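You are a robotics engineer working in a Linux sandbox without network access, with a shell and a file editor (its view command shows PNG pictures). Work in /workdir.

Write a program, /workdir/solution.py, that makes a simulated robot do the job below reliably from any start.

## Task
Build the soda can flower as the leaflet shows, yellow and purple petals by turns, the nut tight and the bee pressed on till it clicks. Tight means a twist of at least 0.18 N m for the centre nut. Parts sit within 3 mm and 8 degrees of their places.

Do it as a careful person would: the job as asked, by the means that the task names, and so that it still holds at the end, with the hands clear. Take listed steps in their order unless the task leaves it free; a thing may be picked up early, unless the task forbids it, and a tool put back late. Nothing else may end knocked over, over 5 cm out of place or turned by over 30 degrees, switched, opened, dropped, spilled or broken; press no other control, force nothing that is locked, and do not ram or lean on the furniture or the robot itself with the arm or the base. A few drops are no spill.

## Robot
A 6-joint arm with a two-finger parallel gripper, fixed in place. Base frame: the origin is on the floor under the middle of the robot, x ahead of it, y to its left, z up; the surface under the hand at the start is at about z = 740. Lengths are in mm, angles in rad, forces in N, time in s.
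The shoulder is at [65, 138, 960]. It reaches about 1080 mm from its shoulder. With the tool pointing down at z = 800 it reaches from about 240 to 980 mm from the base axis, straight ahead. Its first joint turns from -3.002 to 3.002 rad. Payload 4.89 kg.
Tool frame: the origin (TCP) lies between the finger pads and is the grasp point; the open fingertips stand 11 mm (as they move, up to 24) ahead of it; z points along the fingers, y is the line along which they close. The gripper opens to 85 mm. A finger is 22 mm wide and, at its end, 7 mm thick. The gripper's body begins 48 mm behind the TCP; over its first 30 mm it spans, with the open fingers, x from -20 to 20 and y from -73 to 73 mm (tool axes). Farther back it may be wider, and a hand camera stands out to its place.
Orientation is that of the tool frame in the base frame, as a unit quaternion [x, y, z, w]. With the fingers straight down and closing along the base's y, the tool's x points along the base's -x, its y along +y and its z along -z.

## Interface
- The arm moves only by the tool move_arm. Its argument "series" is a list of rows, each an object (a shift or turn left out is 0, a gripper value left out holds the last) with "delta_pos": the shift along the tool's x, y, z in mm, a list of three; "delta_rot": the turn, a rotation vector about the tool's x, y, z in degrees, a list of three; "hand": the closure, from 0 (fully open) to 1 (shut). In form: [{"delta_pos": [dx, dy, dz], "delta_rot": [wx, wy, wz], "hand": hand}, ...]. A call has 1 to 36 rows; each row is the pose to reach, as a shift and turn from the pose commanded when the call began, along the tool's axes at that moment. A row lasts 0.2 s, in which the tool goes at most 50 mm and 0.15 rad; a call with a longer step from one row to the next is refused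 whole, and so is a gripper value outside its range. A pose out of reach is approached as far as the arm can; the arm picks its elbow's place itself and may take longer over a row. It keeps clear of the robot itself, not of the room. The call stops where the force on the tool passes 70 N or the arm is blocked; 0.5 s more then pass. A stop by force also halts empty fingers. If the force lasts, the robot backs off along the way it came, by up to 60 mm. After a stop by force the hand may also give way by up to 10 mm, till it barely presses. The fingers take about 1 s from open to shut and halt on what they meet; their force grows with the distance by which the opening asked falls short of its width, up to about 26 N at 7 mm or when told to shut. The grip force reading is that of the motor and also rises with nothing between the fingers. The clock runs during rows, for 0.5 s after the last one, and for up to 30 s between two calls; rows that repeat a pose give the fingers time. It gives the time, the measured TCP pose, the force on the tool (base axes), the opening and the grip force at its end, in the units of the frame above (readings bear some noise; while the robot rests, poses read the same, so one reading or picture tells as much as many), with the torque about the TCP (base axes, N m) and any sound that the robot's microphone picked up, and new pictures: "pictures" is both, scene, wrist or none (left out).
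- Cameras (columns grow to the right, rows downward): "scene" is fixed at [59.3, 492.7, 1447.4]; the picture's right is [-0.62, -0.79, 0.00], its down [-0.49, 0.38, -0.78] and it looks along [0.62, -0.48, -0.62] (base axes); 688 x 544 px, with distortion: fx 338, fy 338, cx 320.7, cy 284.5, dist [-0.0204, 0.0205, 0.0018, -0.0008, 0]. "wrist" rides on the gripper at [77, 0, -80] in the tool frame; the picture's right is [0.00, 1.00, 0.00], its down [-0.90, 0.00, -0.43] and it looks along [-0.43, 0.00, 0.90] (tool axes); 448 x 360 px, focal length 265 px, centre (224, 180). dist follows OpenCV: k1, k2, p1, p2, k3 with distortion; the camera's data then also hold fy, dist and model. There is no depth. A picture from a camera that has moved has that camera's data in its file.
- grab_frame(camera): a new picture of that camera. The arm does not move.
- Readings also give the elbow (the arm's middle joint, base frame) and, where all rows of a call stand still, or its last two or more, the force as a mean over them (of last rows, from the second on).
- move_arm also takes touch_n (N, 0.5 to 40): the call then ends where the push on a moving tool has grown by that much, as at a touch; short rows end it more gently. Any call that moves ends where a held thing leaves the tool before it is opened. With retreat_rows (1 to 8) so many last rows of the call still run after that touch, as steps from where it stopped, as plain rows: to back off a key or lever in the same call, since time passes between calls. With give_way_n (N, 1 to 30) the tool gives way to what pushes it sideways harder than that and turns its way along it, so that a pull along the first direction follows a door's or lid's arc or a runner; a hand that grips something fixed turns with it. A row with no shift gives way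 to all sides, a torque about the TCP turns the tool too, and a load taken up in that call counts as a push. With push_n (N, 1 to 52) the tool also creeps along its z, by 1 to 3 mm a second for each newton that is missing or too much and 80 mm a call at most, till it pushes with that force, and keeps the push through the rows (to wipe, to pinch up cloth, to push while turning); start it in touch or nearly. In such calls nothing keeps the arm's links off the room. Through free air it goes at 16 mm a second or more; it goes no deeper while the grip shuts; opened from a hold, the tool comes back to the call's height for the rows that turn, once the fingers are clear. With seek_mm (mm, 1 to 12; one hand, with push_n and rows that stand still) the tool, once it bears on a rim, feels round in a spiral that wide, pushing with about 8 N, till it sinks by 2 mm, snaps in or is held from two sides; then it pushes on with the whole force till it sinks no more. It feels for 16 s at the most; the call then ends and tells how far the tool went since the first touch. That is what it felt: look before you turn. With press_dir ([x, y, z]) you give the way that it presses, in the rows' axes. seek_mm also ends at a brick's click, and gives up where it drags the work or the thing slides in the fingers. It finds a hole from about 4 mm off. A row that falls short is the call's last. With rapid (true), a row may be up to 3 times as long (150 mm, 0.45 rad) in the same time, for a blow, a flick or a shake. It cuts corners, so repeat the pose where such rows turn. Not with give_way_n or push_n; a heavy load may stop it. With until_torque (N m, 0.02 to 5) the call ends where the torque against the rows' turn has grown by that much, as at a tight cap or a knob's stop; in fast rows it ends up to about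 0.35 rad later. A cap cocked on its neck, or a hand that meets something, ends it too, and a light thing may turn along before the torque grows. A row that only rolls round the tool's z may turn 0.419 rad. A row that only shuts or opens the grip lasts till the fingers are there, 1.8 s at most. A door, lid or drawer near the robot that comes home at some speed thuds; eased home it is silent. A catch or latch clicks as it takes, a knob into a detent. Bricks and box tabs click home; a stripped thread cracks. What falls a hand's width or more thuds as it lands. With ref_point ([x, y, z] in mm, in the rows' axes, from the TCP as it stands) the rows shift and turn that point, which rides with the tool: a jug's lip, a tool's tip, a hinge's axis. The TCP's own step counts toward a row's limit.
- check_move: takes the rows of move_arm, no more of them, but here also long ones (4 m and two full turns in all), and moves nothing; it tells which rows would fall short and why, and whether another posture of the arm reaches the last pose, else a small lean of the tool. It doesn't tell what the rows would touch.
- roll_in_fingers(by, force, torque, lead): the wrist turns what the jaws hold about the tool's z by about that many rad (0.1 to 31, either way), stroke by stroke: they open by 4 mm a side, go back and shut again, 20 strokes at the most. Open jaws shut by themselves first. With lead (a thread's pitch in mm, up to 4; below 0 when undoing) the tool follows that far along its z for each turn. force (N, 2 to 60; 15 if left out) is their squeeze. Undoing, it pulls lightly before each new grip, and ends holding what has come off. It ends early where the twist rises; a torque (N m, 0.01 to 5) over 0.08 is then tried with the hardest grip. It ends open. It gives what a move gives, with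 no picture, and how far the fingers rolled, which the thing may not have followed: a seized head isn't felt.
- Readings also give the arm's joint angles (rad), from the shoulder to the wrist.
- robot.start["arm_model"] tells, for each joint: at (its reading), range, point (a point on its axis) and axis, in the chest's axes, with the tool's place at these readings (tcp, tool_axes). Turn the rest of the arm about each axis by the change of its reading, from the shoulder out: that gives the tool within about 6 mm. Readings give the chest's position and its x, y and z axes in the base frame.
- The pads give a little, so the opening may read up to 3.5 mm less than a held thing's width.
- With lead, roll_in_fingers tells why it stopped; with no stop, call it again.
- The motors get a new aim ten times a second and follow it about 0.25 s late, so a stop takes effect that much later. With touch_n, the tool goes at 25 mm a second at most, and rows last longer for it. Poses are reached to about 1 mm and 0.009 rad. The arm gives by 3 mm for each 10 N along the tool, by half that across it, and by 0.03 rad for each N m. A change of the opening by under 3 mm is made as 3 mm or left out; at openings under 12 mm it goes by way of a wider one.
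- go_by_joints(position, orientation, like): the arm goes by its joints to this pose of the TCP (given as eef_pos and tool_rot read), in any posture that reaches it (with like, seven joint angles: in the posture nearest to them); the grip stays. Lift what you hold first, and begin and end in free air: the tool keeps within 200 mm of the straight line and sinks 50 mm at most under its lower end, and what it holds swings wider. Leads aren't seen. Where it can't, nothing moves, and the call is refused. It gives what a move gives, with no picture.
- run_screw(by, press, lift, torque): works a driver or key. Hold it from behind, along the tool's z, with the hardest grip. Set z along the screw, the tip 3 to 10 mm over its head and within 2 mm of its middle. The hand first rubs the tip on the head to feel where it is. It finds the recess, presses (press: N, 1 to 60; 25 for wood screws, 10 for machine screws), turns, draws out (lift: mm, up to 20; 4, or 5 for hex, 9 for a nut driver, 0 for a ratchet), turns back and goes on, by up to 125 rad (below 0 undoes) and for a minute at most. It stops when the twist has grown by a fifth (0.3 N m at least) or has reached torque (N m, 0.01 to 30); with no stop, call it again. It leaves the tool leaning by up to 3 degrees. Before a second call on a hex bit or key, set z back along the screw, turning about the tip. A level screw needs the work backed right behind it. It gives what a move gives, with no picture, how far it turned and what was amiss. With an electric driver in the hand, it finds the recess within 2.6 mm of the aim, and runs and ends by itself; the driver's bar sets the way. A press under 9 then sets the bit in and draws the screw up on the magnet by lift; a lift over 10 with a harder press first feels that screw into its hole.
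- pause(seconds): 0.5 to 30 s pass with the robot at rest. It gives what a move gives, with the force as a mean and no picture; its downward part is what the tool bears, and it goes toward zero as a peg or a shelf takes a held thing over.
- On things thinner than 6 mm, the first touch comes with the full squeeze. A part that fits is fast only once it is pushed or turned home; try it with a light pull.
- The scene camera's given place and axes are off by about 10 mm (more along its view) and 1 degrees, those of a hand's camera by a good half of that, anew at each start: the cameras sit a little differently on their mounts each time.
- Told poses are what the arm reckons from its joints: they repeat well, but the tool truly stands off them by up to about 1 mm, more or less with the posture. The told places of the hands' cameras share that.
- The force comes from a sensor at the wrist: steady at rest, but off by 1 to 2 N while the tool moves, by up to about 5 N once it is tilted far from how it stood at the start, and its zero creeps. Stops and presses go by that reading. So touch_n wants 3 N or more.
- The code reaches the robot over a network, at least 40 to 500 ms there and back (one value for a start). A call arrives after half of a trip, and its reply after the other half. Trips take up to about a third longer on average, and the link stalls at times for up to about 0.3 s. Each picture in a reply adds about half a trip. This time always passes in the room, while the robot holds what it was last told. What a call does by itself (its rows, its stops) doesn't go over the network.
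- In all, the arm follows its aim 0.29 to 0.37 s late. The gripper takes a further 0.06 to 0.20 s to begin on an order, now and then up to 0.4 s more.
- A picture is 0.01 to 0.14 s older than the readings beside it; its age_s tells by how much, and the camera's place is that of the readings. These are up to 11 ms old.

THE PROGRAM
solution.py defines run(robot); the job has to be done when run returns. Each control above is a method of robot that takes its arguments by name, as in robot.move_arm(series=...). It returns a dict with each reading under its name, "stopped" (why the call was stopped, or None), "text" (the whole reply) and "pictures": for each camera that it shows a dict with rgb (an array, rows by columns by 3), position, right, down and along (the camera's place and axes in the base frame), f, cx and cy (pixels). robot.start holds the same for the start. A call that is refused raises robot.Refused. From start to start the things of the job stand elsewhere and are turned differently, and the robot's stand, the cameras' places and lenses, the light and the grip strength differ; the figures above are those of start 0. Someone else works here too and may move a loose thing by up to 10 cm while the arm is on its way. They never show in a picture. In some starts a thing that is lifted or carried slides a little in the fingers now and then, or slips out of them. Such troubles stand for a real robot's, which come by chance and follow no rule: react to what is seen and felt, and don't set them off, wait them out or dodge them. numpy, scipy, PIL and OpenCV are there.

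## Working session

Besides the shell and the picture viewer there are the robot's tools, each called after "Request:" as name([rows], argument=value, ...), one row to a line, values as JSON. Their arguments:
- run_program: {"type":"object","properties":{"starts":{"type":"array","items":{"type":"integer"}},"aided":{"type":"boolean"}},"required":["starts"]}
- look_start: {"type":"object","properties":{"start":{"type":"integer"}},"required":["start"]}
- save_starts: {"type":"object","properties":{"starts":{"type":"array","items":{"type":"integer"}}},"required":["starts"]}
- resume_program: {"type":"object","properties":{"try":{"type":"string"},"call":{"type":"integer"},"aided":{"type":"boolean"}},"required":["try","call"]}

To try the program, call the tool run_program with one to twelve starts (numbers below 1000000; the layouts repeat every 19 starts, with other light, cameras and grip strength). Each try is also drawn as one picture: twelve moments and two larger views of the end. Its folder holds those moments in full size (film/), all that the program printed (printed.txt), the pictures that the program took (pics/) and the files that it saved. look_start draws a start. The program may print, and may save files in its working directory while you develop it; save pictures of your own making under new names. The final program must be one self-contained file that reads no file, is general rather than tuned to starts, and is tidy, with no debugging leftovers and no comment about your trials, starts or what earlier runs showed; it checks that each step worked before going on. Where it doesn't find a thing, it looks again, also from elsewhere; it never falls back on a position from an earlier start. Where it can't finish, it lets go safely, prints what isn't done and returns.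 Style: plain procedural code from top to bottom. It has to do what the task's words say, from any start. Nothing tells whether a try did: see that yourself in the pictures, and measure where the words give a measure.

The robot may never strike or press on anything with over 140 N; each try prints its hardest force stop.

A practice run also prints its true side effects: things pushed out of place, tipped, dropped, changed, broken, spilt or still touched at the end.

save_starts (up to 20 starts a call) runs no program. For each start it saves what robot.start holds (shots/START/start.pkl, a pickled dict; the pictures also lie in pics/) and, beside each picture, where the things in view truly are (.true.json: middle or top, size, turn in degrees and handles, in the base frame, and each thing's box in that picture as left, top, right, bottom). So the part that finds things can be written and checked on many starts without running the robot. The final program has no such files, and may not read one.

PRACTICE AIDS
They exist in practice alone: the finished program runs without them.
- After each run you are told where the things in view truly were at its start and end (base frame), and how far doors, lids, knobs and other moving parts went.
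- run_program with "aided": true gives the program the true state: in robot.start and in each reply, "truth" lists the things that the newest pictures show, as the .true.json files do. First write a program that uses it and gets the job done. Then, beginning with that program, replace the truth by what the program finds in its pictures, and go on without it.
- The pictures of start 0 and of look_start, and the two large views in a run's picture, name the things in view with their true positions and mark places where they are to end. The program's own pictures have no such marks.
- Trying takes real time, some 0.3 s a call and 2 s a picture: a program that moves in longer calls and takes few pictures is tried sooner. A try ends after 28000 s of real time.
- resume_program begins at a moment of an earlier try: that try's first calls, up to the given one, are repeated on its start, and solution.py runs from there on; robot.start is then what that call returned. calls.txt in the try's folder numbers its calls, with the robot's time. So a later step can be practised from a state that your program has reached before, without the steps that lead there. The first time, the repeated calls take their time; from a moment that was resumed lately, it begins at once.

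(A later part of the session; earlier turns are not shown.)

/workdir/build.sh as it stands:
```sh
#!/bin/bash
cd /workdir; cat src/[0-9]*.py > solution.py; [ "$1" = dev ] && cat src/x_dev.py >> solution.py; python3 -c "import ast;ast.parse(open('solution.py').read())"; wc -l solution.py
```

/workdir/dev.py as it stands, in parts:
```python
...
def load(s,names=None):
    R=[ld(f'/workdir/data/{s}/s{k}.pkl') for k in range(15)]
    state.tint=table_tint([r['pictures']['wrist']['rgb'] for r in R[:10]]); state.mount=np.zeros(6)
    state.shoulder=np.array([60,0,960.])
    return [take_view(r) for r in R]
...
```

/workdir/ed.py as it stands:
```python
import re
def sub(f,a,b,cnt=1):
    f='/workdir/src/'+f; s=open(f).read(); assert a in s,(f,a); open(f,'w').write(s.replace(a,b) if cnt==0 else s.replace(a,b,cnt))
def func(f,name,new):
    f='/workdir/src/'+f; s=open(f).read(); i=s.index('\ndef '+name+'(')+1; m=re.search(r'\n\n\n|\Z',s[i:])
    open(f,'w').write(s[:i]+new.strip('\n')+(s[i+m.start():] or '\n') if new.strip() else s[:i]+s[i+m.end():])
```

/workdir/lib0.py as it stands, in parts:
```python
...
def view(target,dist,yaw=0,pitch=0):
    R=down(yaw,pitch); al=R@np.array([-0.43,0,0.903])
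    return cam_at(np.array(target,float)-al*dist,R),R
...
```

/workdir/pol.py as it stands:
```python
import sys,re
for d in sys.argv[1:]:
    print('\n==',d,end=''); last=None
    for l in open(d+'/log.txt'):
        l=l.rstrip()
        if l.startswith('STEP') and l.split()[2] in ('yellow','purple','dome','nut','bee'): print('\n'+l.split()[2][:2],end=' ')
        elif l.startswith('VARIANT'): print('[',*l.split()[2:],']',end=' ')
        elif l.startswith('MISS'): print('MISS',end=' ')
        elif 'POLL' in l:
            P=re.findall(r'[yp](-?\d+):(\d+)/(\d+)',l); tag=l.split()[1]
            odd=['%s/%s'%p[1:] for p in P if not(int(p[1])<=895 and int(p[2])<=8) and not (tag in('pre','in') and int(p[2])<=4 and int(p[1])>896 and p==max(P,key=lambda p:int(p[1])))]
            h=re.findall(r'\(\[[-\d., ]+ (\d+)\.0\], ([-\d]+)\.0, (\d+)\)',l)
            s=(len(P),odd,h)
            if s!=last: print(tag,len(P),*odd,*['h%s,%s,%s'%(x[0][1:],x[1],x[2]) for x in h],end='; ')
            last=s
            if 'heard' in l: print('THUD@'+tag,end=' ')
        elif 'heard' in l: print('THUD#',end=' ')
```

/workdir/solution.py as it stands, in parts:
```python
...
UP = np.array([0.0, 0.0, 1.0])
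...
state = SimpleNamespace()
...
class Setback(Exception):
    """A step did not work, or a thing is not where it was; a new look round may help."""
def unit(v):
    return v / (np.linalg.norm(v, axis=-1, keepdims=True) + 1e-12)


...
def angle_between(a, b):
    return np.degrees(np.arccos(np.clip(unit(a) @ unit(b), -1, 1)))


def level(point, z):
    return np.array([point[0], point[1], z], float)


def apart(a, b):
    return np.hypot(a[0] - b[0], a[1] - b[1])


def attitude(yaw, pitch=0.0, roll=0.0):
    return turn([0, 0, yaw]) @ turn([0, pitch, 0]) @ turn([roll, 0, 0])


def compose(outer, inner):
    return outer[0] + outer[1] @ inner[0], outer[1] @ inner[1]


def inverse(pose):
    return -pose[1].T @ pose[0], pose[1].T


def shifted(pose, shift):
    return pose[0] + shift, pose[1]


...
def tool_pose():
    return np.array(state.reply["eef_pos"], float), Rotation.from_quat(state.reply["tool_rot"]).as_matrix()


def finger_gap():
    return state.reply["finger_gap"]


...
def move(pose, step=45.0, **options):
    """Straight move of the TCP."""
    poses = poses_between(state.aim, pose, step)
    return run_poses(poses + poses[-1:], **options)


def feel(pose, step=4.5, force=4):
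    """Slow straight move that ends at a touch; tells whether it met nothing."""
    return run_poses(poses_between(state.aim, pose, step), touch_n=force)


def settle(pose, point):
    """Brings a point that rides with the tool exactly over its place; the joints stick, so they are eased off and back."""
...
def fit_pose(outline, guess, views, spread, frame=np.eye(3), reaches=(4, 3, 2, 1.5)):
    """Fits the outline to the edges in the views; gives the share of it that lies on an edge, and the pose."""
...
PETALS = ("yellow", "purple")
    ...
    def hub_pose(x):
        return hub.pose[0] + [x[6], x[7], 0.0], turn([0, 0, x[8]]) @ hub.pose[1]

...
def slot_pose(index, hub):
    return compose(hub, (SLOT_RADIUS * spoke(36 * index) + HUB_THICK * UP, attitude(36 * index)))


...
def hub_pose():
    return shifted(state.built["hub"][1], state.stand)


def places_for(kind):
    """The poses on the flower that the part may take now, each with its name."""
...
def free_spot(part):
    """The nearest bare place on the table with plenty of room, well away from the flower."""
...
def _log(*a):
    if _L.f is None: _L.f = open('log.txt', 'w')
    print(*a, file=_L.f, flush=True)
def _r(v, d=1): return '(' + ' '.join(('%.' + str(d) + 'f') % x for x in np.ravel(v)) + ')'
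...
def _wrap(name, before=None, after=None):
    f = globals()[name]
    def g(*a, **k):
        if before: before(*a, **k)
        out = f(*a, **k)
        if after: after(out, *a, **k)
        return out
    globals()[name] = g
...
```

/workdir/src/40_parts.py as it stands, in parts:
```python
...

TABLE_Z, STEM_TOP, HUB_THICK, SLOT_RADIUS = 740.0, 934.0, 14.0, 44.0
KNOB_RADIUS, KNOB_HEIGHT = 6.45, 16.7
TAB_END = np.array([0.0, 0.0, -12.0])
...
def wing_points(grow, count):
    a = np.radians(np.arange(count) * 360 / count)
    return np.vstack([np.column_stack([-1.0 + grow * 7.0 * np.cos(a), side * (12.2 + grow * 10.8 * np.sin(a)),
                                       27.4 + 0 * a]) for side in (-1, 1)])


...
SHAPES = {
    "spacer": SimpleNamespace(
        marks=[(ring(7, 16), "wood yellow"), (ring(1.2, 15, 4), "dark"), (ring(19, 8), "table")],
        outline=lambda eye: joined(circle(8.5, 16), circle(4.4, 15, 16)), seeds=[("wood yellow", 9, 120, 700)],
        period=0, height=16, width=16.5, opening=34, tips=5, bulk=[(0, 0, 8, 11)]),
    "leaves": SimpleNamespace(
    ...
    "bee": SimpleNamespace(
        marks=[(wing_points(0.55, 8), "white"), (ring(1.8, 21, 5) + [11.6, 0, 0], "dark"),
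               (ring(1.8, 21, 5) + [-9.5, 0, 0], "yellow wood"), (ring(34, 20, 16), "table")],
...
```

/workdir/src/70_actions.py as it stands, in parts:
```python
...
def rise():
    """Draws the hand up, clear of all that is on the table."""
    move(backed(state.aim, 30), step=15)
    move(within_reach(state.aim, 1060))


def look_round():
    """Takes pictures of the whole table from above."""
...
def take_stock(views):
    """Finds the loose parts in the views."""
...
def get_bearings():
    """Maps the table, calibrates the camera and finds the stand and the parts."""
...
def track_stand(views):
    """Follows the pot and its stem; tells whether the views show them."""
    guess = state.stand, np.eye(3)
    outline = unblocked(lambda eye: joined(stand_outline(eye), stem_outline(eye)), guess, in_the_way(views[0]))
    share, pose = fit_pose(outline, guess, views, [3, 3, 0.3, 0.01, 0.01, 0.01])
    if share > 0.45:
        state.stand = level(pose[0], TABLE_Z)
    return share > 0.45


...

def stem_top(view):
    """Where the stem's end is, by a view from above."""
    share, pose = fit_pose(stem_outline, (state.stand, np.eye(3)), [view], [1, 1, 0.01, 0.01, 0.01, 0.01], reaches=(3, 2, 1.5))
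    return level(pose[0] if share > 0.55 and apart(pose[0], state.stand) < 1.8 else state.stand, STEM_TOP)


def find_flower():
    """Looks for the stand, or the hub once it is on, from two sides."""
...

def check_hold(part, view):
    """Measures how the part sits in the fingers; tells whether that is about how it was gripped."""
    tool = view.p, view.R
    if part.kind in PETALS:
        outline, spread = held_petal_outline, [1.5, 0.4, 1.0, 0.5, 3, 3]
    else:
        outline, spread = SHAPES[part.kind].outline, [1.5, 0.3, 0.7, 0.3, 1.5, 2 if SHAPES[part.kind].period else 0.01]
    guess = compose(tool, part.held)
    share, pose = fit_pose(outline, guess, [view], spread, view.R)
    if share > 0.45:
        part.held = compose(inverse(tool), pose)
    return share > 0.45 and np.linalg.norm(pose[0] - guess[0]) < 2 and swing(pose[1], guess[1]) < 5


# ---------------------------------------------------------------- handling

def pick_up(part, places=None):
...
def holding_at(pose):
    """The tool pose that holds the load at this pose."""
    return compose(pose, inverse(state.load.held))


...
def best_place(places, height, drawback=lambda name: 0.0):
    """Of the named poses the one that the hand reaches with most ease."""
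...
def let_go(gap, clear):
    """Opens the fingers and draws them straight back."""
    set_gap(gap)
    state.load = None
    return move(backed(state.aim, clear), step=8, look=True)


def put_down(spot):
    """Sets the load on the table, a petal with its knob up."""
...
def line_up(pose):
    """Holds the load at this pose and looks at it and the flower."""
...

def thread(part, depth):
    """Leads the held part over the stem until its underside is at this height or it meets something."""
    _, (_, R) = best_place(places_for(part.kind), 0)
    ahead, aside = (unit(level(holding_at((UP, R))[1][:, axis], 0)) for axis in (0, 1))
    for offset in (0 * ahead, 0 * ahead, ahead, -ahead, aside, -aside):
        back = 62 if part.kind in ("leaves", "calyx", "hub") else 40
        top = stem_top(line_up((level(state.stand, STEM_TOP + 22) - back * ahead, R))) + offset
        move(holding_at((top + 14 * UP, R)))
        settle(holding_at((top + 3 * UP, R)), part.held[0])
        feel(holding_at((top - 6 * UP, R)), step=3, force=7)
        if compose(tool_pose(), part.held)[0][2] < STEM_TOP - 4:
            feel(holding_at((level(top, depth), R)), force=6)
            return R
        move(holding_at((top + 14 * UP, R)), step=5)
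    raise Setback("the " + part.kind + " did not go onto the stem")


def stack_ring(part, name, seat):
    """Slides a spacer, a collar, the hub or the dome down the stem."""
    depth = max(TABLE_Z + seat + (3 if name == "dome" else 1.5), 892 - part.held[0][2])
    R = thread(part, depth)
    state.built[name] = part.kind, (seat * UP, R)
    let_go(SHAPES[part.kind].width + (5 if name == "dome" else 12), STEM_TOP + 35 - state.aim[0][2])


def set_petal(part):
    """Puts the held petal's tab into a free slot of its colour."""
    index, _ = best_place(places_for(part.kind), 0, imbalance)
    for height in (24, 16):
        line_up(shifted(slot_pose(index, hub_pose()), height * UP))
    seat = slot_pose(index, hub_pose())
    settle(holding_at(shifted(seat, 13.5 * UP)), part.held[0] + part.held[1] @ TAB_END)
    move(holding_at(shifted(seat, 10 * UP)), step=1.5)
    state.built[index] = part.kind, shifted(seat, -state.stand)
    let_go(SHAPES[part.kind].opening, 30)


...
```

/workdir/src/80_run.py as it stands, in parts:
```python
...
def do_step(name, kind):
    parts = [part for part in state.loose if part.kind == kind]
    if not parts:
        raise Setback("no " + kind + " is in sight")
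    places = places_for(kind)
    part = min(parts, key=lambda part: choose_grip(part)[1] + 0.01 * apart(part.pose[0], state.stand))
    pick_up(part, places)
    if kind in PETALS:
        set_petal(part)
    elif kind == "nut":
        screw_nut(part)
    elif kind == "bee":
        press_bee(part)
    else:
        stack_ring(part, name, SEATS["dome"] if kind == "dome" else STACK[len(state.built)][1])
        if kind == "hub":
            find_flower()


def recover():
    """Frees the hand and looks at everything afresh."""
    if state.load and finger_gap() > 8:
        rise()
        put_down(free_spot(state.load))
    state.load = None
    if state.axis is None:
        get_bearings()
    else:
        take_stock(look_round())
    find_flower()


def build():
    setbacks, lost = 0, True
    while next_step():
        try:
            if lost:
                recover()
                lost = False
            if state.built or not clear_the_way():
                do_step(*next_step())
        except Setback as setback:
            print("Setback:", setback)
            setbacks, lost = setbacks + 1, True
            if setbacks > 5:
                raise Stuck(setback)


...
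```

```bash
cd /workdir && cat > e1.py <<'EOF'
from ed import *
sub('40_parts.py','marks=[(wing_points(0.55, 8), "white"),','marks=[(wing_points(0.55, 8), "white grey"),')
sub('70_actions.py','''    if share > 0.45:
        state.stand = level(pose[0], TABLE_Z)
    return share > 0.45
''','''    if share > 0.3:
        state.stand = level(pose[0], TABLE_Z)
    return share > 0.3
''')
func('70_actions.py','stem_top','''
def stem_top(view):
    """Where the stem's end is, by a view from above and by what stands round it."""
    share, pose = fit_pose(stem_outline, (state.stand, np.eye(3)), [view], [1, 1, 0.01, 0.01, 0.01, 0.01], reaches=(3, 2, 1.5))
    seen = share > 0.55 and apart(pose[0], state.stand) < 2
    return level((pose[0] + state.stand) / 2 if seen else state.stand, STEM_TOP)
''')
func('70_actions.py','check_hold','''
def check_hold(part, view):
    """Measures how the part sits in the fingers; tells whether that is about how it was gripped."""
    tool, shape = (view.p, view.R), SHAPES[part.kind]
    if part.kind in PETALS:
        outline, spread = held_petal_outline, [1.5, 0.4, 1.0, 0.5, 3, 3]
    else:
        outline, spread = shape.outline, [1.5, 0.3, 0.7, 0.3, 1.5, 3 if shape.period else 0.01]
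    p, R = compose(tool, part.held)
    yaws = (0, -5, 5, -10, 10) if shape.period and part.kind != "bee" else (0,)
    fits = [(fit_pose(outline, (p, R @ attitude(yaw)), [view], spread, view.R), yaw) for yaw in yaws]
    (share, pose), _ = max(fits, key=lambda fit: fit[0][0] - 0.005 * abs(fit[1]))
    if share > 0.42:
        part.held = compose(inverse(tool), pose)
    return share > 0.42 and np.linalg.norm(pose[0] - p) < 2 and angle_between(pose[1][:, 2], R[:, 2]) < 5
''')
func('70_actions.py','thread','''
def thread(part, depth):
    """Leads the held part over the stem until its underside is at this height or it meets something."""
    _, (_, R) = best_place(places_for(part.kind), 0)
    ahead, aside = (unit(level(holding_at((UP, R))[1][:, axis], 0)) for axis in (0, 1))
    hole = DOME_HOLE if part.kind == "dome" else 0.0
    back = 62 if part.kind in ("leaves", "calyx", "hub") else 40
    for offset in (0 * ahead, 0 * ahead, ahead, -ahead, aside, -aside):
        top = stem_top(line_up((level(state.stand, STEM_TOP + 22) - back * ahead, R))) + offset
        move(holding_at((top + 14 * UP, R)))
        settle(holding_at((top + (3 - hole) * UP, R)), part.held[0] + hole * part.held[1][:, 2])
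        feel(holding_at((top - (6 + hole) * UP, R)), step=3, force=7)
        if compose(tool_pose(), part.held)[0][2] + hole < STEM_TOP - 4:
            feel(holding_at((level(top, depth), R)), force=6)
            return R
        move(holding_at((top + 14 * UP, R)), step=5)
    raise Setback("the " + part.kind + " did not go onto the stem")
''')
sub('40_parts.py','TABLE_Z, STEM_TOP, HUB_THICK, SLOT_RADIUS = 740.0, 934.0, 14.0, 44.0','TABLE_Z, STEM_TOP, HUB_THICK, SLOT_RADIUS, DOME_HOLE = 740.0, 934.0, 14.0, 44.0, 13.0')
func('70_actions.py','stack_ring','''
def stack_ring(part, name, seat):
    """Slides a spacer, a collar, the hub or the dome down the stem; the fingers stay above the petals' knobs."""
    depth = max(TABLE_Z + seat + (13.5 if name == "dome" else 1.5), 892 - part.held[0][2])
    R = thread(part, depth)
    state.built[name] = part.kind, (seat * UP, R)
    let_go(SHAPES[part.kind].width + (6 if name == "dome" else 12), STEM_TOP + 35 - state.aim[0][2])
''')
func('70_actions.py','set_petal','''
def set_petal(part):
    """Brings the held petal's tab to the mouth of a free slot of its colour and lets it slide in."""
    index, _ = best_place(places_for(part.kind), 0, imbalance)
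    for height in (24, 17):
        line_up(shifted(slot_pose(index, hub_pose()), height * UP))
    seat = slot_pose(index, hub_pose())
    settle(holding_at(shifted(seat, 12.8 * UP)), part.held[0] + part.held[1] @ TAB_END)
    state.built[index] = part.kind, shifted(seat, -state.stand)
    let_go(18, 30)
''')
func('80_run.py','recover','''
def recover():
    """Sets down what is still in the hand, or else looks at everything afresh."""
    if state.load and finger_gap() > 8:
        rise()
        put_down(free_spot(state.load))
    elif state.axis is None:
        get_bearings()
    else:
        state.load = None
        take_stock(look_round())
    find_flower()
''')
sub('80_run.py','''        if kind == "hub":
            find_flower()
''','''    if kind in ("hub", *PETALS):
        find_flower()
''')
sub('80_run.py','setbacks > 5','setbacks > 8')
EOF
python3 e1.py
cat > src/x_exp4.py <<'EOF'

def _petals(rep):
    return ' '.join('%s%d:%d/%d' % (t['name'][0], t['yaw'], t['centre'][2], t['tilt']) for t in rep.get('truth', []) if 'petal' in t['name'] and t['centre'][2] > 780)
def _poll(tag, rep=None):
    rep = rep or state.robot.r.grab_frame(camera='wrist')
    _log('   POLL', tag, rep.get('time_s'), _petals(rep), *[l for l in rep['text'].split('\n') if l.startswith('heard')], [(t['centre'], t['yaw'], t['tilt']) for t in rep['truth'] if 'hub' in t['name']])
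def _b(gap, clear):
    if state.load.kind in PETALS and state.aim[0][2] > 880:
        index = list(state.built)[-1]
        rel = compose(inverse(slot_pose(index, hub_pose())), compose(tool_pose(), state.load.held))
        _log('VARIANT', 0, 's%d' % index, _r(rel[0] + rel[1] @ TAB_END))
_wrap('let_go', _b, lambda out, *a: 'hub' in state.built and _poll('up', state.reply))
_wrap('find_flower', None, lambda out: 'hub' in state.built and _poll('wait', state.reply))
EOF
./build.sh dev; cat src/x_exp4.py >> solution.py; sed -n '/^def do_step/,/^def recover/p' src/80_run.py
```

```text
1472 solution.py
def do_step(name, kind):
    parts = [part for part in state.loose if part.kind == kind]
    if not parts:
        raise Setback("no " + kind + " is in sight")
    places = places_for(kind)
    part = min(parts, key=lambda part: choose_grip(part)[1] + 0.01 * apart(part.pose[0], state.stand))
    pick_up(part, places)
    if kind in PETALS:
        set_petal(part)
    elif kind == "nut":
        screw_nut(part)
    elif kind == "bee":
        press_bee(part)
    else:
        stack_ring(part, name, SEATS["dome"] if kind == "dome" else STACK[len(state.built)][1])
    if kind in ("hub", *PETALS):
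        find_flower()


def recover():
```

Request:
run_program(starts=[20,21,22,24,44,26,46,29,31,32,34,36], aided=true)

```text
start 20: the program ran to its end; ended at 885 s after 375 calls; force stops 0; side effects: none; picture: runs/023_start20/film.png
truly, at the start (base frame, mm): stem stand middle [757.0, 24.0, 837.0], turned -44.0 degrees; bamboo spacer middle [787.0, -355.0, 748.0], turned -134.0 degrees; collar with leaves middle [830.0, -212.0, 747.0], turned -102.0 degrees; bamboo spacer middle [627.0, -75.0, 748.0], turned -7.0 degrees; collar with leaves middle [843.0, -377.0, 747.0], turned 82.0 degrees; bamboo spacer middle [520.0, -80.0, 748.0], turned 44.0 degrees; five-pointed calyx middle [992.0, -243.0, 748.0], turned 144.0 degrees; slotted hub middle [682.0, -197.0, 753.0], turned 86.0 degrees; can bottom dome middle [695.0, -339.0, 748.0], turned -79.0 degrees; yellow petal middle [640.0, 404.0, 754.0], turned -154.0 degrees; yellow petal middle [512.0, 327.0, 743.0], turned -158.0 degrees; yellow petal middle [654.0, 305.0, 761.0], turned 0.0 degrees; yellow petal middle [654.0, 263.0, 761.0], turned 0.0 degrees; yellow petal middle [542.0, 172.0, 743.0], turned 158.0 degrees; purple petal middle [812.0, 340.0, 761.0], turned -4.0 degrees; purple petal middle [809.0, 298.0, 761.0], turned -4.0 degrees
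truly, at the end (base frame, mm): stem stand middle [757.0, 24.0, 837.0], turned -44.0 degrees; collar with leaves middle [757.0, 24.0, 814.0], turned 5.0 degrees; bamboo spacer middle [757.0, 23.0, 800.0], turned 19.0 degrees; collar with leaves middle [756.0, 23.0, 842.0], turned -173.0 degrees; bamboo spacer middle [757.0, 24.0, 828.0], turned 62.0 degrees; slotted hub middle [757.0, 24.0, 892.0], turned 118.0 degrees; can bottom dome middle [695.0, -339.0, 748.0], turned -79.0 degrees; yellow petal middle [572.0, -128.0, 754.0], turned -128.0 degrees; yellow petal middle [496.0, 307.0, 754.0], turned -172.0 degrees; yellow petal middle [707.0, 186.0, 754.0], turned 160.0 degrees; yellow petal middle [824.0, -203.0, 754.0], turned -102.0 degrees; yellow petal middle [746.0, -53.0, 894.0], turned -98.0 degrees; purple petal middle [812.0, 340.0, 761.0], turned -4.0 degrees; purple petal middle [809.0, 298.0, 761.0], turned -4.0 degrees; purple petal middle [806.0, 256.0, 761.0], turned -4.0 degrees; purple petal middle [804.0, 214.0, 761.0], turned -4.0 degrees
Setback: the spacer is not where it was
Setback: the yellow slipped out of the fingers
Setback: no yellow is in sight
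Setback: no yellow is in sight
Setback: no yellow is in sight
Setback: no yellow is in sight
Setback: no yellow is in sight
Setback: no yellow is in sight
Setback: no yellow is in sight
Not done from the yellow on: no yellow is in sight
calls 375 time 885.1

start 21: the program ran to its end; ended at 700 s after 304 calls; force stops 0; side effects: none; picture: runs/023_start21/film.png
truly, at the start (base frame, mm): stem stand middle [771.0, -178.0, 837.0], turned -82.0 degrees; bamboo spacer middle [863.0, -432.0, 748.0], turned 68.0 degrees; collar with leaves middle [888.0, -79.0, 747.0], turned -99.0 degrees; bamboo spacer middle [838.0, -315.0, 748.0], turned -13.0 degrees; collar with leaves middle [912.0, -382.0, 747.0], turned -82.0 degrees; bamboo spacer middle [773.0, -316.0, 748.0], turned 135.0 degrees; five-pointed calyx middle [858.0, -569.0, 748.0], turned 60.0 degrees; slotted hub middle [746.0, -416.0, 753.0], turned -103.0 degrees; can bottom dome middle [549.0, -221.0, 748.0], turned 59.0 degrees; yellow petal middle [568.0, 217.0, 743.0], turned -178.0 degrees; yellow petal middle [704.0, 147.0, 761.0], turned 0.0 degrees; yellow petal middle [485.0, 71.0, 743.0], turned -166.0 degrees; yellow petal middle [704.0, 63.0, 761.0], turned 0.0 degrees; yellow petal middle [553.0, -103.0, 743.0], turned 179.0 degrees; purple petal middle [812.0, 219.0, 757.0], turned -25.0 degrees; purple petal middle [852.0, 169.0, 761.0], turned -1.0 degrees
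truly, at the end (base frame, mm): 
Setback: the calyx slipped out of the fingers
Setback: no calyx is in sight
Setback: no calyx is in sight
Setback: no calyx is in sight
Setback: no calyx is in sight
Setback: no calyx is in sight
Setback: no calyx is in sight
Setback: no calyx is in sight
Not done from the calyx on: the calyx cannot be gripped where it lies
calls 304 time 699.6

start 22: the program ran to its end; ended at 1390 s after 560 calls; force stops 0; side effects: none; picture: runs/023_start22/film.png
truly, at the start (base frame, mm): stem stand middle [695.0, -50.0, 837.0], turned -74.0 degrees; bamboo spacer middle [508.0, -329.0, 748.0], turned -118.0 degrees; collar with leaves middle [651.0, -455.0, 747.0], turned 82.0 degrees; bamboo spacer middle [506.0, -58.0, 748.0], turned 46.0 degrees; collar with leaves middle [908.0, -336.0, 747.0], turned 131.0 degrees; bamboo spacer middle [406.0, -132.0, 748.0], turned -35.0 degrees; five-pointed calyx middle [747.0, -381.0, 748.0], turned -133.0 degrees; slotted hub middle [617.0, -233.0, 753.0], turned -58.0 degrees; can bottom dome middle [521.0, -413.0, 748.0], turned 66.0 degrees; yellow petal middle [475.0, 252.0, 743.0], turned -159.0 degrees; yellow petal middle [604.0, 247.0, 761.0], turned 0.0 degrees; yellow petal middle [604.0, 205.0, 761.0], turned 0.0 degrees; yellow petal middle [429.0, 196.0, 743.0], turned 179.0 degrees; yellow petal middle [504.0, 68.0, 743.0], turned 4.0 degrees; purple petal middle [767.0, 284.0, 761.0], turned -1.0 degrees; purple petal middle [766.0, 242.0, 761.0], turned -1.0 degrees
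truly, at the end (base frame, mm): stem stand middle [695.0, -50.0, 837.0], turned -74.0 degrees; bamboo spacer middle [695.0, -49.0, 828.0], turned -90.0 degrees; collar with leaves middle [695.0, -49.0, 843.0], turned 176.0 degrees; bamboo spacer middle [694.0, -50.0, 800.0], turned 77.0 degrees; collar with leaves middle [695.0, -49.0, 815.0], turned -175.0 degrees; slotted hub middle [695.0, -50.0, 893.0], turned -35.0 degrees; can bottom dome middle [695.0, -50.0, 902.0], turned 108.0 degrees; yellow petal middle [577.0, -26.0, 754.0], turned 96.0 degrees; yellow petal middle [495.0, -273.0, 754.0], turned -120.0 degrees; yellow petal middle [657.0, 79.0, 754.0], turned 0.0 degrees; yellow petal middle [767.0, 19.0, 754.0], turned 127.0 degrees; yellow petal middle [781.0, -74.0, 754.0], turned 146.0 degrees; purple petal middle [666.0, -154.0, 754.0], turned -162.0 degrees; purple petal middle [766.0, 92.0, 754.0], turned 80.0 degrees; purple petal middle [556.0, -247.0, 754.0], turned -117.0 degrees; purple petal middle [825.0, 47.0, 754.0], turned 74.0 degrees
Setback: the camera is not calibrated
Setback: the spacer is not where it was
Setback: the hub did not go onto the stem
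Setback: the yellow has slid in the fingers
Setback: the nut slipped out of the fingers
Setback: the flower is not where it was
The flower is built.
calls 560 time 1389.5

start 24: the program ran to its end; ended at 1031 s after 392 calls; force stops 0; side effects: none; picture: runs/023_start24/film.png
truly, at the start (base frame, mm): stem stand middle [746.0, -55.0, 837.0], turned 93.0 degrees; bamboo spacer middle [538.0, -312.0, 748.0], turned 129.0 degrees; collar with leaves middle [432.0, -147.0, 747.0], turned 39.0 degrees; bamboo spacer middle [725.0, -388.0, 748.0], turned -31.0 degrees; collar with leaves middle [784.0, -336.0, 747.0], turned -172.0 degrees; bamboo spacer middle [946.0, -363.0, 748.0], turned 66.0 degrees; five-pointed calyx middle [680.0, -479.0, 748.0], turned 170.0 degrees; slotted hub middle [732.0, -215.0, 753.0], turned -35.0 degrees; can bottom dome middle [569.0, -375.0, 748.0], turned 107.0 degrees; yellow petal middle [483.0, 320.0, 743.0], turned 180.0 degrees; yellow petal middle [388.0, 174.0, 743.0], turned -125.0 degrees; yellow petal middle [604.0, 205.0, 761.0], turned 0.0 degrees; yellow petal middle [604.0, 163.0, 761.0], turned 0.0 degrees; yellow petal middle [538.0, 9.0, 743.0], turned -34.0 degrees; purple petal middle [640.0, 345.0, 736.0], turned 65.0 degrees; purple petal middle [781.0, 276.0, 761.0], turned 0.0 degrees
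truly, at the end (base frame, mm): stem stand middle [746.0, -55.0, 837.0], turned 93.0 degrees; bamboo spacer middle [745.0, -55.0, 800.0], turned 147.0 degrees; collar with leaves middle [746.0, -55.0, 843.0], turned -4.0 degrees; bamboo spacer middle [745.0, -55.0, 828.0], turned 2.0 degrees; collar with leaves middle [745.0, -55.0, 815.0], turned -179.0 degrees; slotted hub middle [746.0, -55.0, 893.0], turned -35.0 degrees; can bottom dome middle [745.0, -55.0, 902.0], turned 137.0 degrees; yellow petal middle [628.0, 202.0, 754.0], turned 100.0 degrees; yellow petal middle [833.0, -203.0, 754.0], turned -68.0 degrees; yellow petal middle [828.0, 175.0, 764.0], turned 0.0 degrees; yellow petal middle [617.0, -157.0, 754.0], turned 11.0 degrees; yellow petal middle [836.0, -44.0, 754.0], turned -50.0 degrees; purple petal middle [826.0, 75.0, 754.0], turned 89.0 degrees; purple petal middle [644.0, -159.0, 754.0], turned -120.0 degrees; purple petal middle [721.0, 17.0, 894.0], turned 109.0 degrees; purple petal middle [782.0, -187.0, 754.0], turned -116.0 degrees
The flower is built.
calls 392 time 1030.5

start 44: the program ran to its end; ended at 1108 s after 381 calls; force stops 0; side effects: none; picture: runs/023_start44/film.png
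truly, at the start (base frame, mm): stem stand middle [648.0, -180.0, 837.0], turned 92.0 degrees; bamboo spacer middle [561.0, -431.0, 748.0], turned -9.0 degrees; collar with leaves middle [722.0, -337.0, 747.0], turned -89.0 degrees; bamboo spacer middle [427.0, -166.0, 748.0], turned -77.0 degrees; collar with leaves middle [856.0, -370.0, 747.0], turned -79.0 degrees; bamboo spacer middle [528.0, -159.0, 748.0], turned -115.0 degrees; five-pointed calyx middle [635.0, -533.0, 748.0], turned -90.0 degrees; slotted hub middle [553.0, -340.0, 753.0], turned -11.0 degrees; can bottom dome middle [436.0, -252.0, 748.0], turned -75.0 degrees; yellow petal middle [558.0, 257.0, 761.0], turned 1.0 degrees; yellow petal middle [559.0, 215.0, 761.0], turned 1.0 degrees; yellow petal middle [560.0, 173.0, 761.0], turned 1.0 degrees; yellow petal middle [575.0, -1.0, 743.0], turned 98.0 degrees; yellow petal middle [561.0, 89.0, 761.0], turned 1.0 degrees; purple petal middle [722.0, 270.0, 743.0], turned 173.0 degrees; purple petal middle [679.0, 197.0, 761.0], turned 0.0 degrees
truly, at the end (base frame, mm): stem stand middle [648.0, -179.0, 837.0], turned 92.0 degrees; collar with leaves middle [647.0, -179.0, 815.0], turned -11.0 degrees; bamboo spacer middle [648.0, -179.0, 828.0], turned -56.0 degrees; collar with leaves middle [648.0, -179.0, 843.0], turned 169.0 degrees; bamboo spacer middle [647.0, -179.0, 800.0], turned -86.0 degrees; slotted hub middle [648.0, -179.0, 893.0], turned 23.0 degrees; can bottom dome middle [647.0, -180.0, 901.0], turned -52.0 degrees; yellow petal middle [583.0, -287.0, 754.0], turned -59.0 degrees; yellow petal middle [741.0, -55.0, 754.0], turned -108.0 degrees; yellow petal middle [545.0, -258.0, 754.0], turned 118.0 degrees;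 yellow petal middle [595.0, -51.0, 754.0], turned 21.0 degrees; yellow petal middle [656.0, -332.0, 754.0], turned -93.0 degrees; purple petal middle [574.0, -162.0, 894.0], turned 167.0 degrees; purple petal middle [598.0, -306.0, 754.0], turned -74.0 degrees; purple petal middle [619.0, 53.0, 754.0], turned 108.0 degrees; purple petal middle [855.0, -412.0, 754.0], turned -86.0 degrees
Setback: the spacer is not where it was
The flower is built.
calls 381 time 1107.4

start 26: the program ran to its end; ended at 1208 s after 483 calls; force stops 0; side effects: none; picture: runs/023_start26/film.png
truly, at the start (base frame, mm): stem stand middle [663.0, -136.0, 837.0], turned -109.0 degrees; bamboo spacer middle [379.0, -249.0, 748.0], turned -44.0 degrees; collar with leaves middle [762.0, -383.0, 747.0], turned -90.0 degrees; bamboo spacer middle [852.0, -521.0, 748.0], turned 45.0 degrees; collar with leaves middle [852.0, -413.0, 747.0], turned -48.0 degrees; bamboo spacer middle [669.0, -612.0, 748.0], turned -122.0 degrees; five-pointed calyx middle [689.0, -536.0, 748.0], turned -73.0 degrees; slotted hub middle [628.0, -386.0, 753.0], turned -95.0 degrees; can bottom dome middle [593.0, -283.0, 748.0], turned 84.0 degrees; yellow petal middle [623.0, 211.0, 761.0], turned -5.0 degrees; yellow petal middle [619.0, 169.0, 761.0], turned -5.0 degrees; yellow petal middle [480.0, 155.0, 743.0], turned 151.0 degrees; yellow petal middle [611.0, 86.0, 761.0], turned -5.0 degrees; yellow petal middle [607.0, 44.0, 761.0], turned -5.0 degrees; purple petal middle [740.0, 212.0, 758.0], turned 146.0 degrees; purple petal middle [760.0, 158.0, 761.0], turned -3.0 degrees
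truly, at the end (base frame, mm): stem stand middle [662.0, -136.0, 837.0], turned -110.0 degrees; bamboo spacer middle [662.0, -135.0, 800.0], turned -19.0 degrees; collar with leaves middle [662.0, -135.0, 815.0], turned -8.0 degrees; collar with leaves middle [662.0, -136.0, 843.0], turned -3.0 degrees; bamboo spacer middle [662.0, -135.0, 828.0], turned -88.0 degrees; slotted hub middle [663.0, -136.0, 893.0], turned -80.0 degrees; can bottom dome middle [663.0, -135.0, 901.0], turned 96.0 degrees; yellow petal middle [783.0, 3.0, 754.0], turned 174.0 degrees; yellow petal middle [576.0, -241.0, 754.0], turned 10.0 degrees; yellow petal middle [532.0, -12.0, 754.0], turned 113.0 degrees; yellow petal middle [622.0, -31.0, 754.0], turned 125.0 degrees; yellow petal middle [739.0, -201.0, 754.0], turned 91.0 degrees; purple petal middle [541.0, -83.0, 754.0], turned -175.0 degrees; purple petal middle [784.0, -286.0, 754.0], turned -44.0 degrees; purple petal middle [679.0, 7.0, 754.0], turned 125.0 degrees; purple petal middle [482.0, -216.0, 754.0], turned 130.0 degrees
Setback: the dome slipped out of the fingers
Setback: the dome is not where it was
Setback: the fingers met something at the dome
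Setback: the dome slipped out of the fingers
Setback: the dome is not where it was
The flower is built.
calls 483 time 1208.3

start 46: the program ran to its end; ended at 1339 s after 546 calls; force stops 0; side effects: none; picture: runs/023_start46/film.png
truly, at the start (base frame, mm): stem stand middle [657.0, -150.0, 837.0], turned 91.0 degrees; bamboo spacer middle [450.0, -165.0, 748.0], turned 148.0 degrees; collar with leaves middle [792.0, -527.0, 747.0], turned -162.0 degrees; bamboo spacer middle [500.0, -326.0, 748.0], turned -83.0 degrees; collar with leaves middle [839.0, -411.0, 747.0], turned 0.0 degrees; bamboo spacer middle [377.0, -300.0, 748.0], turned 44.0 degrees; five-pointed calyx middle [563.0, -500.0, 748.0], turned -82.0 degrees; slotted hub middle [597.0, -332.0, 753.0], turned -100.0 degrees; can bottom dome middle [408.0, -79.0, 748.0], turned 156.0 degrees; yellow petal middle [376.0, 196.0, 743.0], turned 142.0 degrees; yellow petal middle [554.0, 197.0, 761.0], turned 0.0 degrees; yellow petal middle [457.0, 203.0, 743.0], turned 91.0 degrees; yellow petal middle [554.0, 113.0, 761.0], turned 0.0 degrees; yellow petal middle [447.0, 35.0, 743.0], turned -62.0 degrees; purple petal middle [663.0, 230.0, 761.0], turned 0.0 degrees; purple petal middle [663.0, 188.0, 761.0], turned 0.0 degrees
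truly, at the end (base frame, mm): stem stand middle [656.0, -150.0, 837.0], turned 87.0 degrees; bamboo spacer middle [655.0, -150.0, 800.0], turned 170.0 degrees; collar with leaves middle [655.0, -150.0, 843.0], turned 162.0 degrees; bamboo spacer middle [655.0, -150.0, 828.0], turned -32.0 degrees; collar with leaves middle [656.0, -149.0, 815.0], turned -13.0 degrees; slotted hub middle [656.0, -151.0, 893.0], turned -84.0 degrees; can bottom dome middle [655.0, -150.0, 902.0], turned 166.0 degrees; yellow petal middle [639.0, -208.0, 754.0], turned 8.0 degrees; yellow petal middle [604.0, 11.0, 754.0], turned 134.0 degrees; yellow petal middle [685.0, -254.0, 754.0], turned 129.0 degrees; yellow petal middle [458.0, -163.0, 754.0], turned 157.0 degrees; purple petal middle [521.0, 6.0, 754.0], turned 133.0 degrees; purple petal middle [703.0, -432.0, 754.0], turned -33.0 degrees; purple petal middle [750.0, 3.0, 752.0], turned 86.0 degrees; purple petal middle [503.0, -212.0, 754.0], turned 68.0 degrees; centre nut middle [656.0, -150.0, 915.0], turned 69.0 degrees
Setback: the fingers met something at the bee
Setback: the fingers met something at the bee
Setback: the fingers met something at the bee
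Setback: the fingers met something at the bee
Setback: the fingers met something at the bee
Setback: the fingers met something at the bee
Setback: the fingers met something at the bee
Setback: the fingers met something at the bee
Setback: the fingers met something at the bee
Not done from the bee on: the fingers met something at the bee
calls 546 time 1338.6

start 29: the program ran to its end; ended at 1295 s after 511 calls; force stops 0; side effects: none; picture: runs/023_start29/film.png
truly, at the start (base frame, mm): stem stand middle [855.0, -119.0, 837.0], turned 174.0 degrees; bamboo spacer middle [763.0, 23.0, 748.0], turned -35.0 degrees; collar with leaves middle [708.0, -49.0, 747.0], turned 93.0 degrees; bamboo spacer middle [708.0, -514.0, 748.0], turned -165.0 degrees; collar with leaves middle [903.0, -405.0, 747.0], turned -92.0 degrees; bamboo spacer middle [498.0, -480.0, 748.0], turned 149.0 degrees; five-pointed calyx middle [711.0, -201.0, 748.0], turned -19.0 degrees; slotted hub middle [701.0, -328.0, 753.0], turned -102.0 degrees; yellow petal middle [704.0, 228.0, 761.0], turned 2.0 degrees; yellow petal middle [706.0, 186.0, 761.0], turned 2.0 degrees; yellow petal middle [573.0, 174.0, 743.0], turned 56.0 degrees; yellow petal middle [708.0, 102.0, 761.0], turned 2.0 degrees; yellow petal middle [587.0, -10.0, 743.0], turned 126.0 degrees; purple petal middle [876.0, 233.0, 761.0], turned -20.0 degrees; purple petal middle [861.0, 194.0, 761.0], turned -20.0 degrees; purple petal middle [847.0, 154.0, 761.0], turned -20.0 degrees
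truly, at the end (base frame, mm): stem stand middle [855.0, -119.0, 837.0], turned 172.0 degrees; bamboo spacer middle [855.0, -118.0, 800.0], turned -49.0 degrees; collar with leaves middle [854.0, -118.0, 815.0], turned -173.0 degrees; bamboo spacer middle [854.0, -118.0, 828.0], turned -142.0 degrees; collar with leaves middle [854.0, -118.0, 843.0], turned -1.0 degrees; slotted hub middle [855.0, -119.0, 893.0], turned -73.0 degrees; can bottom dome middle [854.0, -119.0, 902.0], turned 47.0 degrees; yellow petal middle [734.0, -278.0, 754.0], turned -76.0 degrees; yellow petal middle [811.0, 31.0, 754.0], turned 104.0 degrees; yellow petal middle [917.0, 18.0, 754.0], turned 90.0 degrees; yellow petal middle [926.0, -251.0, 754.0], turned -101.0 degrees; yellow petal middle [689.0, -178.0, 754.0], turned -121.0 degrees; purple petal middle [887.0, -436.0, 754.0], turned -25.0 degrees; purple petal middle [921.0, 171.0, 754.0], turned 120.0 degrees; purple petal middle [803.0, -199.0, 754.0], turned -70.0 degrees; purple petal middle [949.0, -164.0, 754.0], turned -60.0 degrees
Setback: the flower is not where it was
Setback: the bee is not where it was
Setback: the hub is not where it was
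Setback: no bee is in sight
Setback: the hub is not where it was
Setback: no bee is in sight
Setback: no bee is in sight
Setback: no bee is in sight
Setback: no bee is in sight
Not done from the bee on: no bee is in sight
calls 511 time 1294.5

start 31: the program ran to its end; ended at 1030 s after 405 calls; force stops 0; side effects: none; picture: runs/023_start31/film.png
truly, at the start (base frame, mm): stem stand middle [725.0, 14.0, 837.0], turned 23.0 degrees; bamboo spacer middle [645.0, -253.0, 748.0], turned -40.0 degrees; collar with leaves middle [776.0, -325.0, 747.0], turned 88.0 degrees; bamboo spacer middle [821.0, -152.0, 748.0], turned 17.0 degrees; collar with leaves middle [964.0, -187.0, 747.0], turned 65.0 degrees; bamboo spacer middle [554.0, -181.0, 748.0], turned -169.0 degrees; five-pointed calyx middle [473.0, -121.0, 748.0], turned -79.0 degrees; slotted hub middle [667.0, -162.0, 753.0], turned -175.0 degrees; can bottom dome middle [890.0, -345.0, 748.0], turned 157.0 degrees; yellow petal middle [647.0, 408.0, 761.0], turned -9.0 degrees; yellow petal middle [640.0, 367.0, 761.0], turned -9.0 degrees; yellow petal middle [633.0, 326.0, 761.0], turned -9.0 degrees; yellow petal middle [626.0, 284.0, 761.0], turned -9.0 degrees; yellow petal middle [507.0, 116.0, 743.0], turned 114.0 degrees; purple petal middle [795.0, 378.0, 761.0], turned 1.0 degrees; purple petal middle [796.0, 336.0, 761.0], turned 1.0 degrees
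truly, at the end (base frame, mm): stem stand middle [725.0, 14.0, 837.0], turned 23.0 degrees; collar with leaves middle [725.0, 14.0, 815.0], turned -164.0 degrees; collar with leaves middle [725.0, 14.0, 843.0], turned 8.0 degrees; slotted hub middle [725.0, 14.0, 893.0], turned -172.0 degrees; can bottom dome middle [725.0, 14.0, 901.0], turned -177.0 degrees; yellow petal middle [645.0, 49.0, 754.0], turned -113.0 degrees; yellow petal middle [759.0, -146.0, 754.0], turned -116.0 degrees; yellow petal middle [609.0, -109.0, 754.0], turned -120.0 degrees; yellow petal middle [870.0, 147.0, 754.0], turned 106.0 degrees; yellow petal middle [844.0, 24.0, 754.0], turned -39.0 degrees; purple petal middle [563.0, -166.0, 754.0], turned 110.0 degrees; purple petal middle [826.0, 107.0, 754.0], turned -139.0 degrees; purple petal middle [527.0, 145.0, 754.0], turned 101.0 degrees; purple petal middle [962.0, -190.0, 754.0], turned 1.0 degrees; purple petal middle [719.0, -96.0, 754.0], turned 79.0 degrees; centre nut middle [725.0, 14.0, 915.0], turned 170.0 degrees
Setback: the hub is not where it was
The flower is built.
calls 405 time 1030.4

start 32: the program ran to its end; ended at 1062 s after 469 calls; force stops 0; side effects: flower purple0 on the floor; picture: runs/023_start32/film.png
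truly, at the start (base frame, mm): stem stand middle [593.0, -90.0, 837.0], turned -91.0 degrees; bamboo spacer middle [519.0, -244.0, 748.0], turned 126.0 degrees; collar with leaves middle [791.0, -408.0, 747.0], turned 34.0 degrees; bamboo spacer middle [735.0, -298.0, 748.0], turned -164.0 degrees; collar with leaves middle [725.0, -112.0, 747.0], turned 73.0 degrees; bamboo spacer middle [626.0, -188.0, 748.0], turned 58.0 degrees; five-pointed calyx middle [351.0, -252.0, 748.0], turned -98.0 degrees; slotted hub middle [609.0, -270.0, 753.0], turned -90.0 degrees; can bottom dome middle [570.0, -398.0, 748.0], turned -125.0 degrees; yellow petal middle [452.0, 268.0, 743.0], turned -115.0 degrees; yellow petal middle [564.0, 264.0, 761.0], turned 5.0 degrees; yellow petal middle [567.0, 222.0, 761.0], turned 5.0 degrees; yellow petal middle [571.0, 181.0, 761.0], turned 5.0 degrees; yellow petal middle [360.0, 7.0, 743.0], turned -14.0 degrees; purple petal middle [829.0, 294.0, 743.0], turned -4.0 degrees; purple petal middle [714.0, 195.0, 761.0], turned -13.0 degrees
truly, at the end (base frame, mm): stem stand middle [593.0, -90.0, 837.0], turned -91.0 degrees; bamboo spacer middle [593.0, -91.0, 828.0], turned 129.0 degrees; collar with leaves middle [593.0, -89.0, 842.0], turned -5.0 degrees; collar with leaves middle [593.0, -91.0, 814.0], turned 170.0 degrees; bamboo spacer middle [592.0, -90.0, 800.0], turned 75.0 degrees; slotted hub middle [593.0, -90.0, 892.0], turned -78.0 degrees; can bottom dome middle [570.0, -398.0, 748.0], turned -125.0 degrees; yellow petal middle [418.0, -21.0, 754.0], turned 68.0 degrees; yellow petal middle [752.0, 70.0, 754.0], turned 77.0 degrees; yellow petal middle [500.0, -108.0, 754.0], turned 73.0 degrees; yellow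 petal middle [745.0, -232.0, 754.0], turned -102.0 degrees; yellow petal middle [536.0, -29.0, 754.0], turned -163.0 degrees; purple petal middle [424.0, -266.0, 754.0], turned -114.0 degrees; purple petal middle [765.0, -194.0, 754.0], turned -87.0 degrees; purple petal middle [631.0, -206.0, 754.0], turned -65.0 degrees; centre nut middle [408.0, 130.0, 747.0], turned -49.0 degrees
Setback: the camera is not calibrated
Setback: the purple slipped out of the fingers
Setback: no purple is in sight
Setback: no purple is in sight
Setback: no purple is in sight
Setback: no purple is in sight
Setback: no purple is in sight
Setback: no purple is in sight
Setback: no purple is in sight
Not done from the purple on: no purple is in sight
calls 469 time 1061.7

start 34: the program ran to its end; ended at 1001 s after 416 calls; force stops 0; side effects: none; picture: runs/023_start34/film.png
truly, at the start (base frame, mm): stem stand middle [769.0, -92.0, 837.0], turned 162.0 degrees; bamboo spacer middle [563.0, -534.0, 748.0], turned -121.0 degrees; collar with leaves middle [604.0, -272.0, 747.0], turned -85.0 degrees; bamboo spacer middle [654.0, -349.0, 748.0], turned 44.0 degrees; collar with leaves middle [813.0, -238.0, 747.0], turned 178.0 degrees; bamboo spacer middle [571.0, -64.0, 748.0], turned 6.0 degrees; five-pointed calyx middle [795.0, -489.0, 748.0], turned -149.0 degrees; slotted hub middle [742.0, -333.0, 753.0], turned -97.0 degrees; can bottom dome middle [410.0, -308.0, 748.0], turned 30.0 degrees; yellow petal middle [446.0, 119.0, 743.0], turned 18.0 degrees; yellow petal middle [654.0, 197.0, 761.0], turned 0.0 degrees; yellow petal middle [654.0, 155.0, 761.0], turned 0.0 degrees; yellow petal middle [654.0, 113.0, 761.0], turned 0.0 degrees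; yellow petal middle [654.0, 71.0, 761.0], turned 0.0 degrees; purple petal middle [799.0, 224.0, 761.0], turned -13.0 degrees; purple petal middle [790.0, 183.0, 761.0], turned -13.0 degrees
truly, at the end (base frame, mm): stem stand middle [769.0, -92.0, 837.0], turned 162.0 degrees; collar with leaves middle [769.0, -93.0, 842.0], turned -24.0 degrees; collar with leaves middle [768.0, -92.0, 815.0], turned -180.0 degrees; slotted hub middle [769.0, -93.0, 893.0], turned -73.0 degrees; can bottom dome middle [768.0, -92.0, 901.0], turned 76.0 degrees; yellow petal middle [674.0, -233.0, 754.0], turned -114.0 degrees; yellow petal middle [738.0, -12.0, 754.0], turned 167.0 degrees; yellow petal middle [640.0, -168.0, 754.0], turned 111.0 degrees; yellow petal middle [689.0, 98.0, 754.0], turned 82.0 degrees; yellow petal middle [782.0, -299.0, 754.0], turned -119.0 degrees; purple petal middle [852.0, -109.0, 754.0], turned 77.0 degrees; purple petal middle [853.0, 181.0, 754.0], turned 110.0 degrees; purple petal middle [617.0, -209.0, 754.0], turned 50.0 degrees; purple petal middle [843.0, 22.0, 754.0], turned 85.0 degrees; purple petal middle [568.0, 170.0, 754.0], turned 22.0 degrees; centre nut middle [769.0, -92.0, 915.0], turned -72.0 degrees
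Setback: the hub has slid in the fingers
Setback: the flower is not where it was
The flower is built.
calls 416 time 1001.4

start 36: the program ran to its end; ended at 862 s after 388 calls; force stops 0; side effects: none; picture: runs/023_start36/film.png
truly, at the start (base frame, mm): stem stand middle [761.0, -118.0, 837.0], turned -96.0 degrees; bamboo spacer middle [564.0, -151.0, 748.0], turned 55.0 degrees; collar with leaves middle [847.0, -355.0, 747.0], turned -93.0 degrees; bamboo spacer middle [866.0, -252.0, 748.0], turned -101.0 degrees; collar with leaves middle [950.0, -380.0, 747.0], turned 13.0 degrees; bamboo spacer middle [562.0, -376.0, 748.0], turned 145.0 degrees; five-pointed calyx middle [558.0, -285.0, 748.0], turned 177.0 degrees; slotted hub middle [738.0, -313.0, 753.0], turned 77.0 degrees; can bottom dome middle [655.0, -484.0, 748.0], turned -72.0 degrees; yellow petal middle [704.0, 239.0, 761.0], turned 0.0 degrees; yellow petal middle [704.0, 197.0, 761.0], turned 0.0 degrees; yellow petal middle [475.0, 35.0, 743.0], turned 146.0 degrees; yellow petal middle [604.0, 57.0, 743.0], turned -174.0 degrees; yellow petal middle [720.0, 44.0, 752.0], turned 145.0 degrees; purple petal middle [839.0, 240.0, 761.0], turned -3.0 degrees; purple petal middle [837.0, 199.0, 761.0], turned -3.0 degrees
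truly, at the end (base frame, mm): stem stand middle [761.0, -118.0, 837.0], turned -96.0 degrees; collar with leaves middle [761.0, -117.0, 814.0], turned -3.0 degrees; collar with leaves middle [761.0, -119.0, 842.0], turned 3.0 degrees; slotted hub middle [761.0, -118.0, 892.0], turned 106.0 degrees; can bottom dome middle [655.0, -484.0, 748.0], turned -72.0 degrees; yellow petal middle [740.0, -43.0, 892.0], turned 106.0 degrees; yellow petal middle [835.0, -128.0, 754.0], turned 79.0 degrees; yellow petal middle [715.0, 49.0, 754.0], turned 121.0 degrees; yellow petal middle [531.0, -90.0, 754.0], turned 168.0 degrees; yellow petal middle [587.0, 247.0, 754.0], turned 111.0 degrees; purple petal middle [839.0, 240.0, 761.0], turned -3.0 degrees; purple petal middle [837.0, 199.0, 761.0], turned -3.0 degrees; purple petal middle [834.0, 157.0, 761.0], turned -3.0 degrees; purple petal middle [832.0, 115.0, 761.0], turned -3.0 degrees; purple petal middle [468.0, -83.0, 743.0], turned -120.0 degrees; centre nut middle [608.0, -43.0, 747.0], turned -112.0 degrees
Setback: the hub has slid in the fingers
Setback: the yellow slipped out of the fingers
Setback: no yellow is in sight
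Setback: no yellow is in sight
Setback: no yellow is in sight
Setback: no yellow is in sight
Setback: no yellow is in sight
Setback: no yellow is in sight
Setback: no yellow is in sight
Not done from the yellow on: no yellow is in sight
calls 388 time 861.9
```

```bash
cd /workdir; python3 pol.py runs/023_start{24,44,26,31,34} | cut -c1-200
```

```text
== runs/023_start24up 0 h92,-35,0; 
ye [ s0 (-0.1 0.1 0.7) ] 
ye [ s6 (-0.1 0.2 0.6) ] THUD# 
ye [ s2 (0.0 -0.1 1.2) ] 
ye [ s4 (-0.2 0.1 1.2) ] THUD# 
ye [ s8 (0.1 0.1 0.8) ] THUD# 
pu [ s9 (-0.0 0.2 0.6) ] 
pu [ s3 (-0.2 -0.1 0.8) ] 
pu [ s7 (0.4 -0.2 0.8) ] THUD# 
pu [ s1 (-0.2 0.1 1.3) ] 
pu [ s5 (0.0 0.2 0.8) ] THUD# 
do 
nu 
be THUD# up 0 h93,-35,0; 
== runs/023_start44up 0 h92,24,0; 
ye [ s8 (-0.1 -0.2 0.6) ] THUD# 
ye [ s2 (0.0 0.0 0.9) ] THUD# 
ye [ s6 (0.0 -0.2 0.8) ] THUD# 
ye [ s0 (-0.3 -0.1 0.8) ] THUD# 
ye [ s4 (-0.0 -0.1 1.5) ] 
pu [ s7 (-0.1 0.2 0.8) ] THUD# 
pu [ s1 (-0.2 0.2 0.8) ] THUD# 
pu [ s5 (0.1 0.2 0.1) ] THUD# 
pu [ s9 (0.0 -0.1 1.6) ] 
pu [ s3 (0.2 0.1 1.0) ] up 1 h92,24,0; 
do 
nu 
be THUD# up 1 h93,23,0; 
== runs/023_start26THUD# up 0 h92,-80,0; 
ye [ s8 (0.0 0.3 0.7) ] THUD# 
ye [ s2 (-0.1 -0.2 0.6) ] THUD# 
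ye [ s6 (0.1 -0.2 1.0) ] THUD# 
ye [ s0 (0.3 -0.1 1.1) ] THUD# 
ye [ s4 (-0.1 -0.0 1.3) ] THUD# 
pu [ s9 (0.2 0.0 0.7) ] THUD# 
pu [ s5 (0.0 0.1 0.4) ] THUD# 
pu [ s1 (-0.1 0.2 0.9) ] 
pu [ s7 (-0.2 0.1 1.2) ] THUD# 
pu [ s3 (0.0 -0.0 0.6) ] THUD# 
do 
do 
do 
do 
do 
nu 
be THUD# up 0 h93,-80,0; 
== runs/023_start31up 0 h92,-171,0; 
ye [ s0 (-0.0 0.0 0.7) ] THUD# 
ye [ s6 (-0.2 -0.1 1.1) ] THUD# 
ye [ s2 (-0.0 -0.0 0.4) ] THUD# 
ye [ s8 (-0.1 0.2 0.5) ] THUD# 
ye [ s4 (-0.2 0.1 0.7) ] THUD# 
pu [ s9 (0.2 -0.2 1.3) ] THUD# 
pu [ s3 (-0.1 0.2 0.7) ] 
pu [ s7 (-0.1 0.3 1.0) ] THUD# 
pu [ s1 (-0.3 -0.1 0.3) ] THUD# 
pu [ s5 (-0.2 0.1 0.5) ] 
do 
nu 
be THUD# up 0 h93,-172,0; 
== runs/023_start34up 0 h92,-72,0; 
ye [ s8 (0.0 -0.1 0.9) ] THUD# 
ye [ s2 (0.3 0.1 1.3) ] THUD# 
ye [ s6 (-0.1 0.2 0.4) ] THUD# 
ye [ s0 (0.1 0.1 0.8) ] THUD# 
ye [ s4 (0.2 0.1 0.9) ] 
pu [ s9 (-0.1 -0.1 1.0) ] THUD# 
pu [ s5 (0.2 0.1 0.5) ] THUD# 
pu [ s1 (0.1 0.1 0.7) ] THUD# 
pu [ s7 (0.3 -0.1 0.5) ] THUD# 
pu [ s3 (-0.0 0.2 0.9) ] 
do 
nu THUD# 
be up 0 h93,-73,0; 
be THUD# 
```

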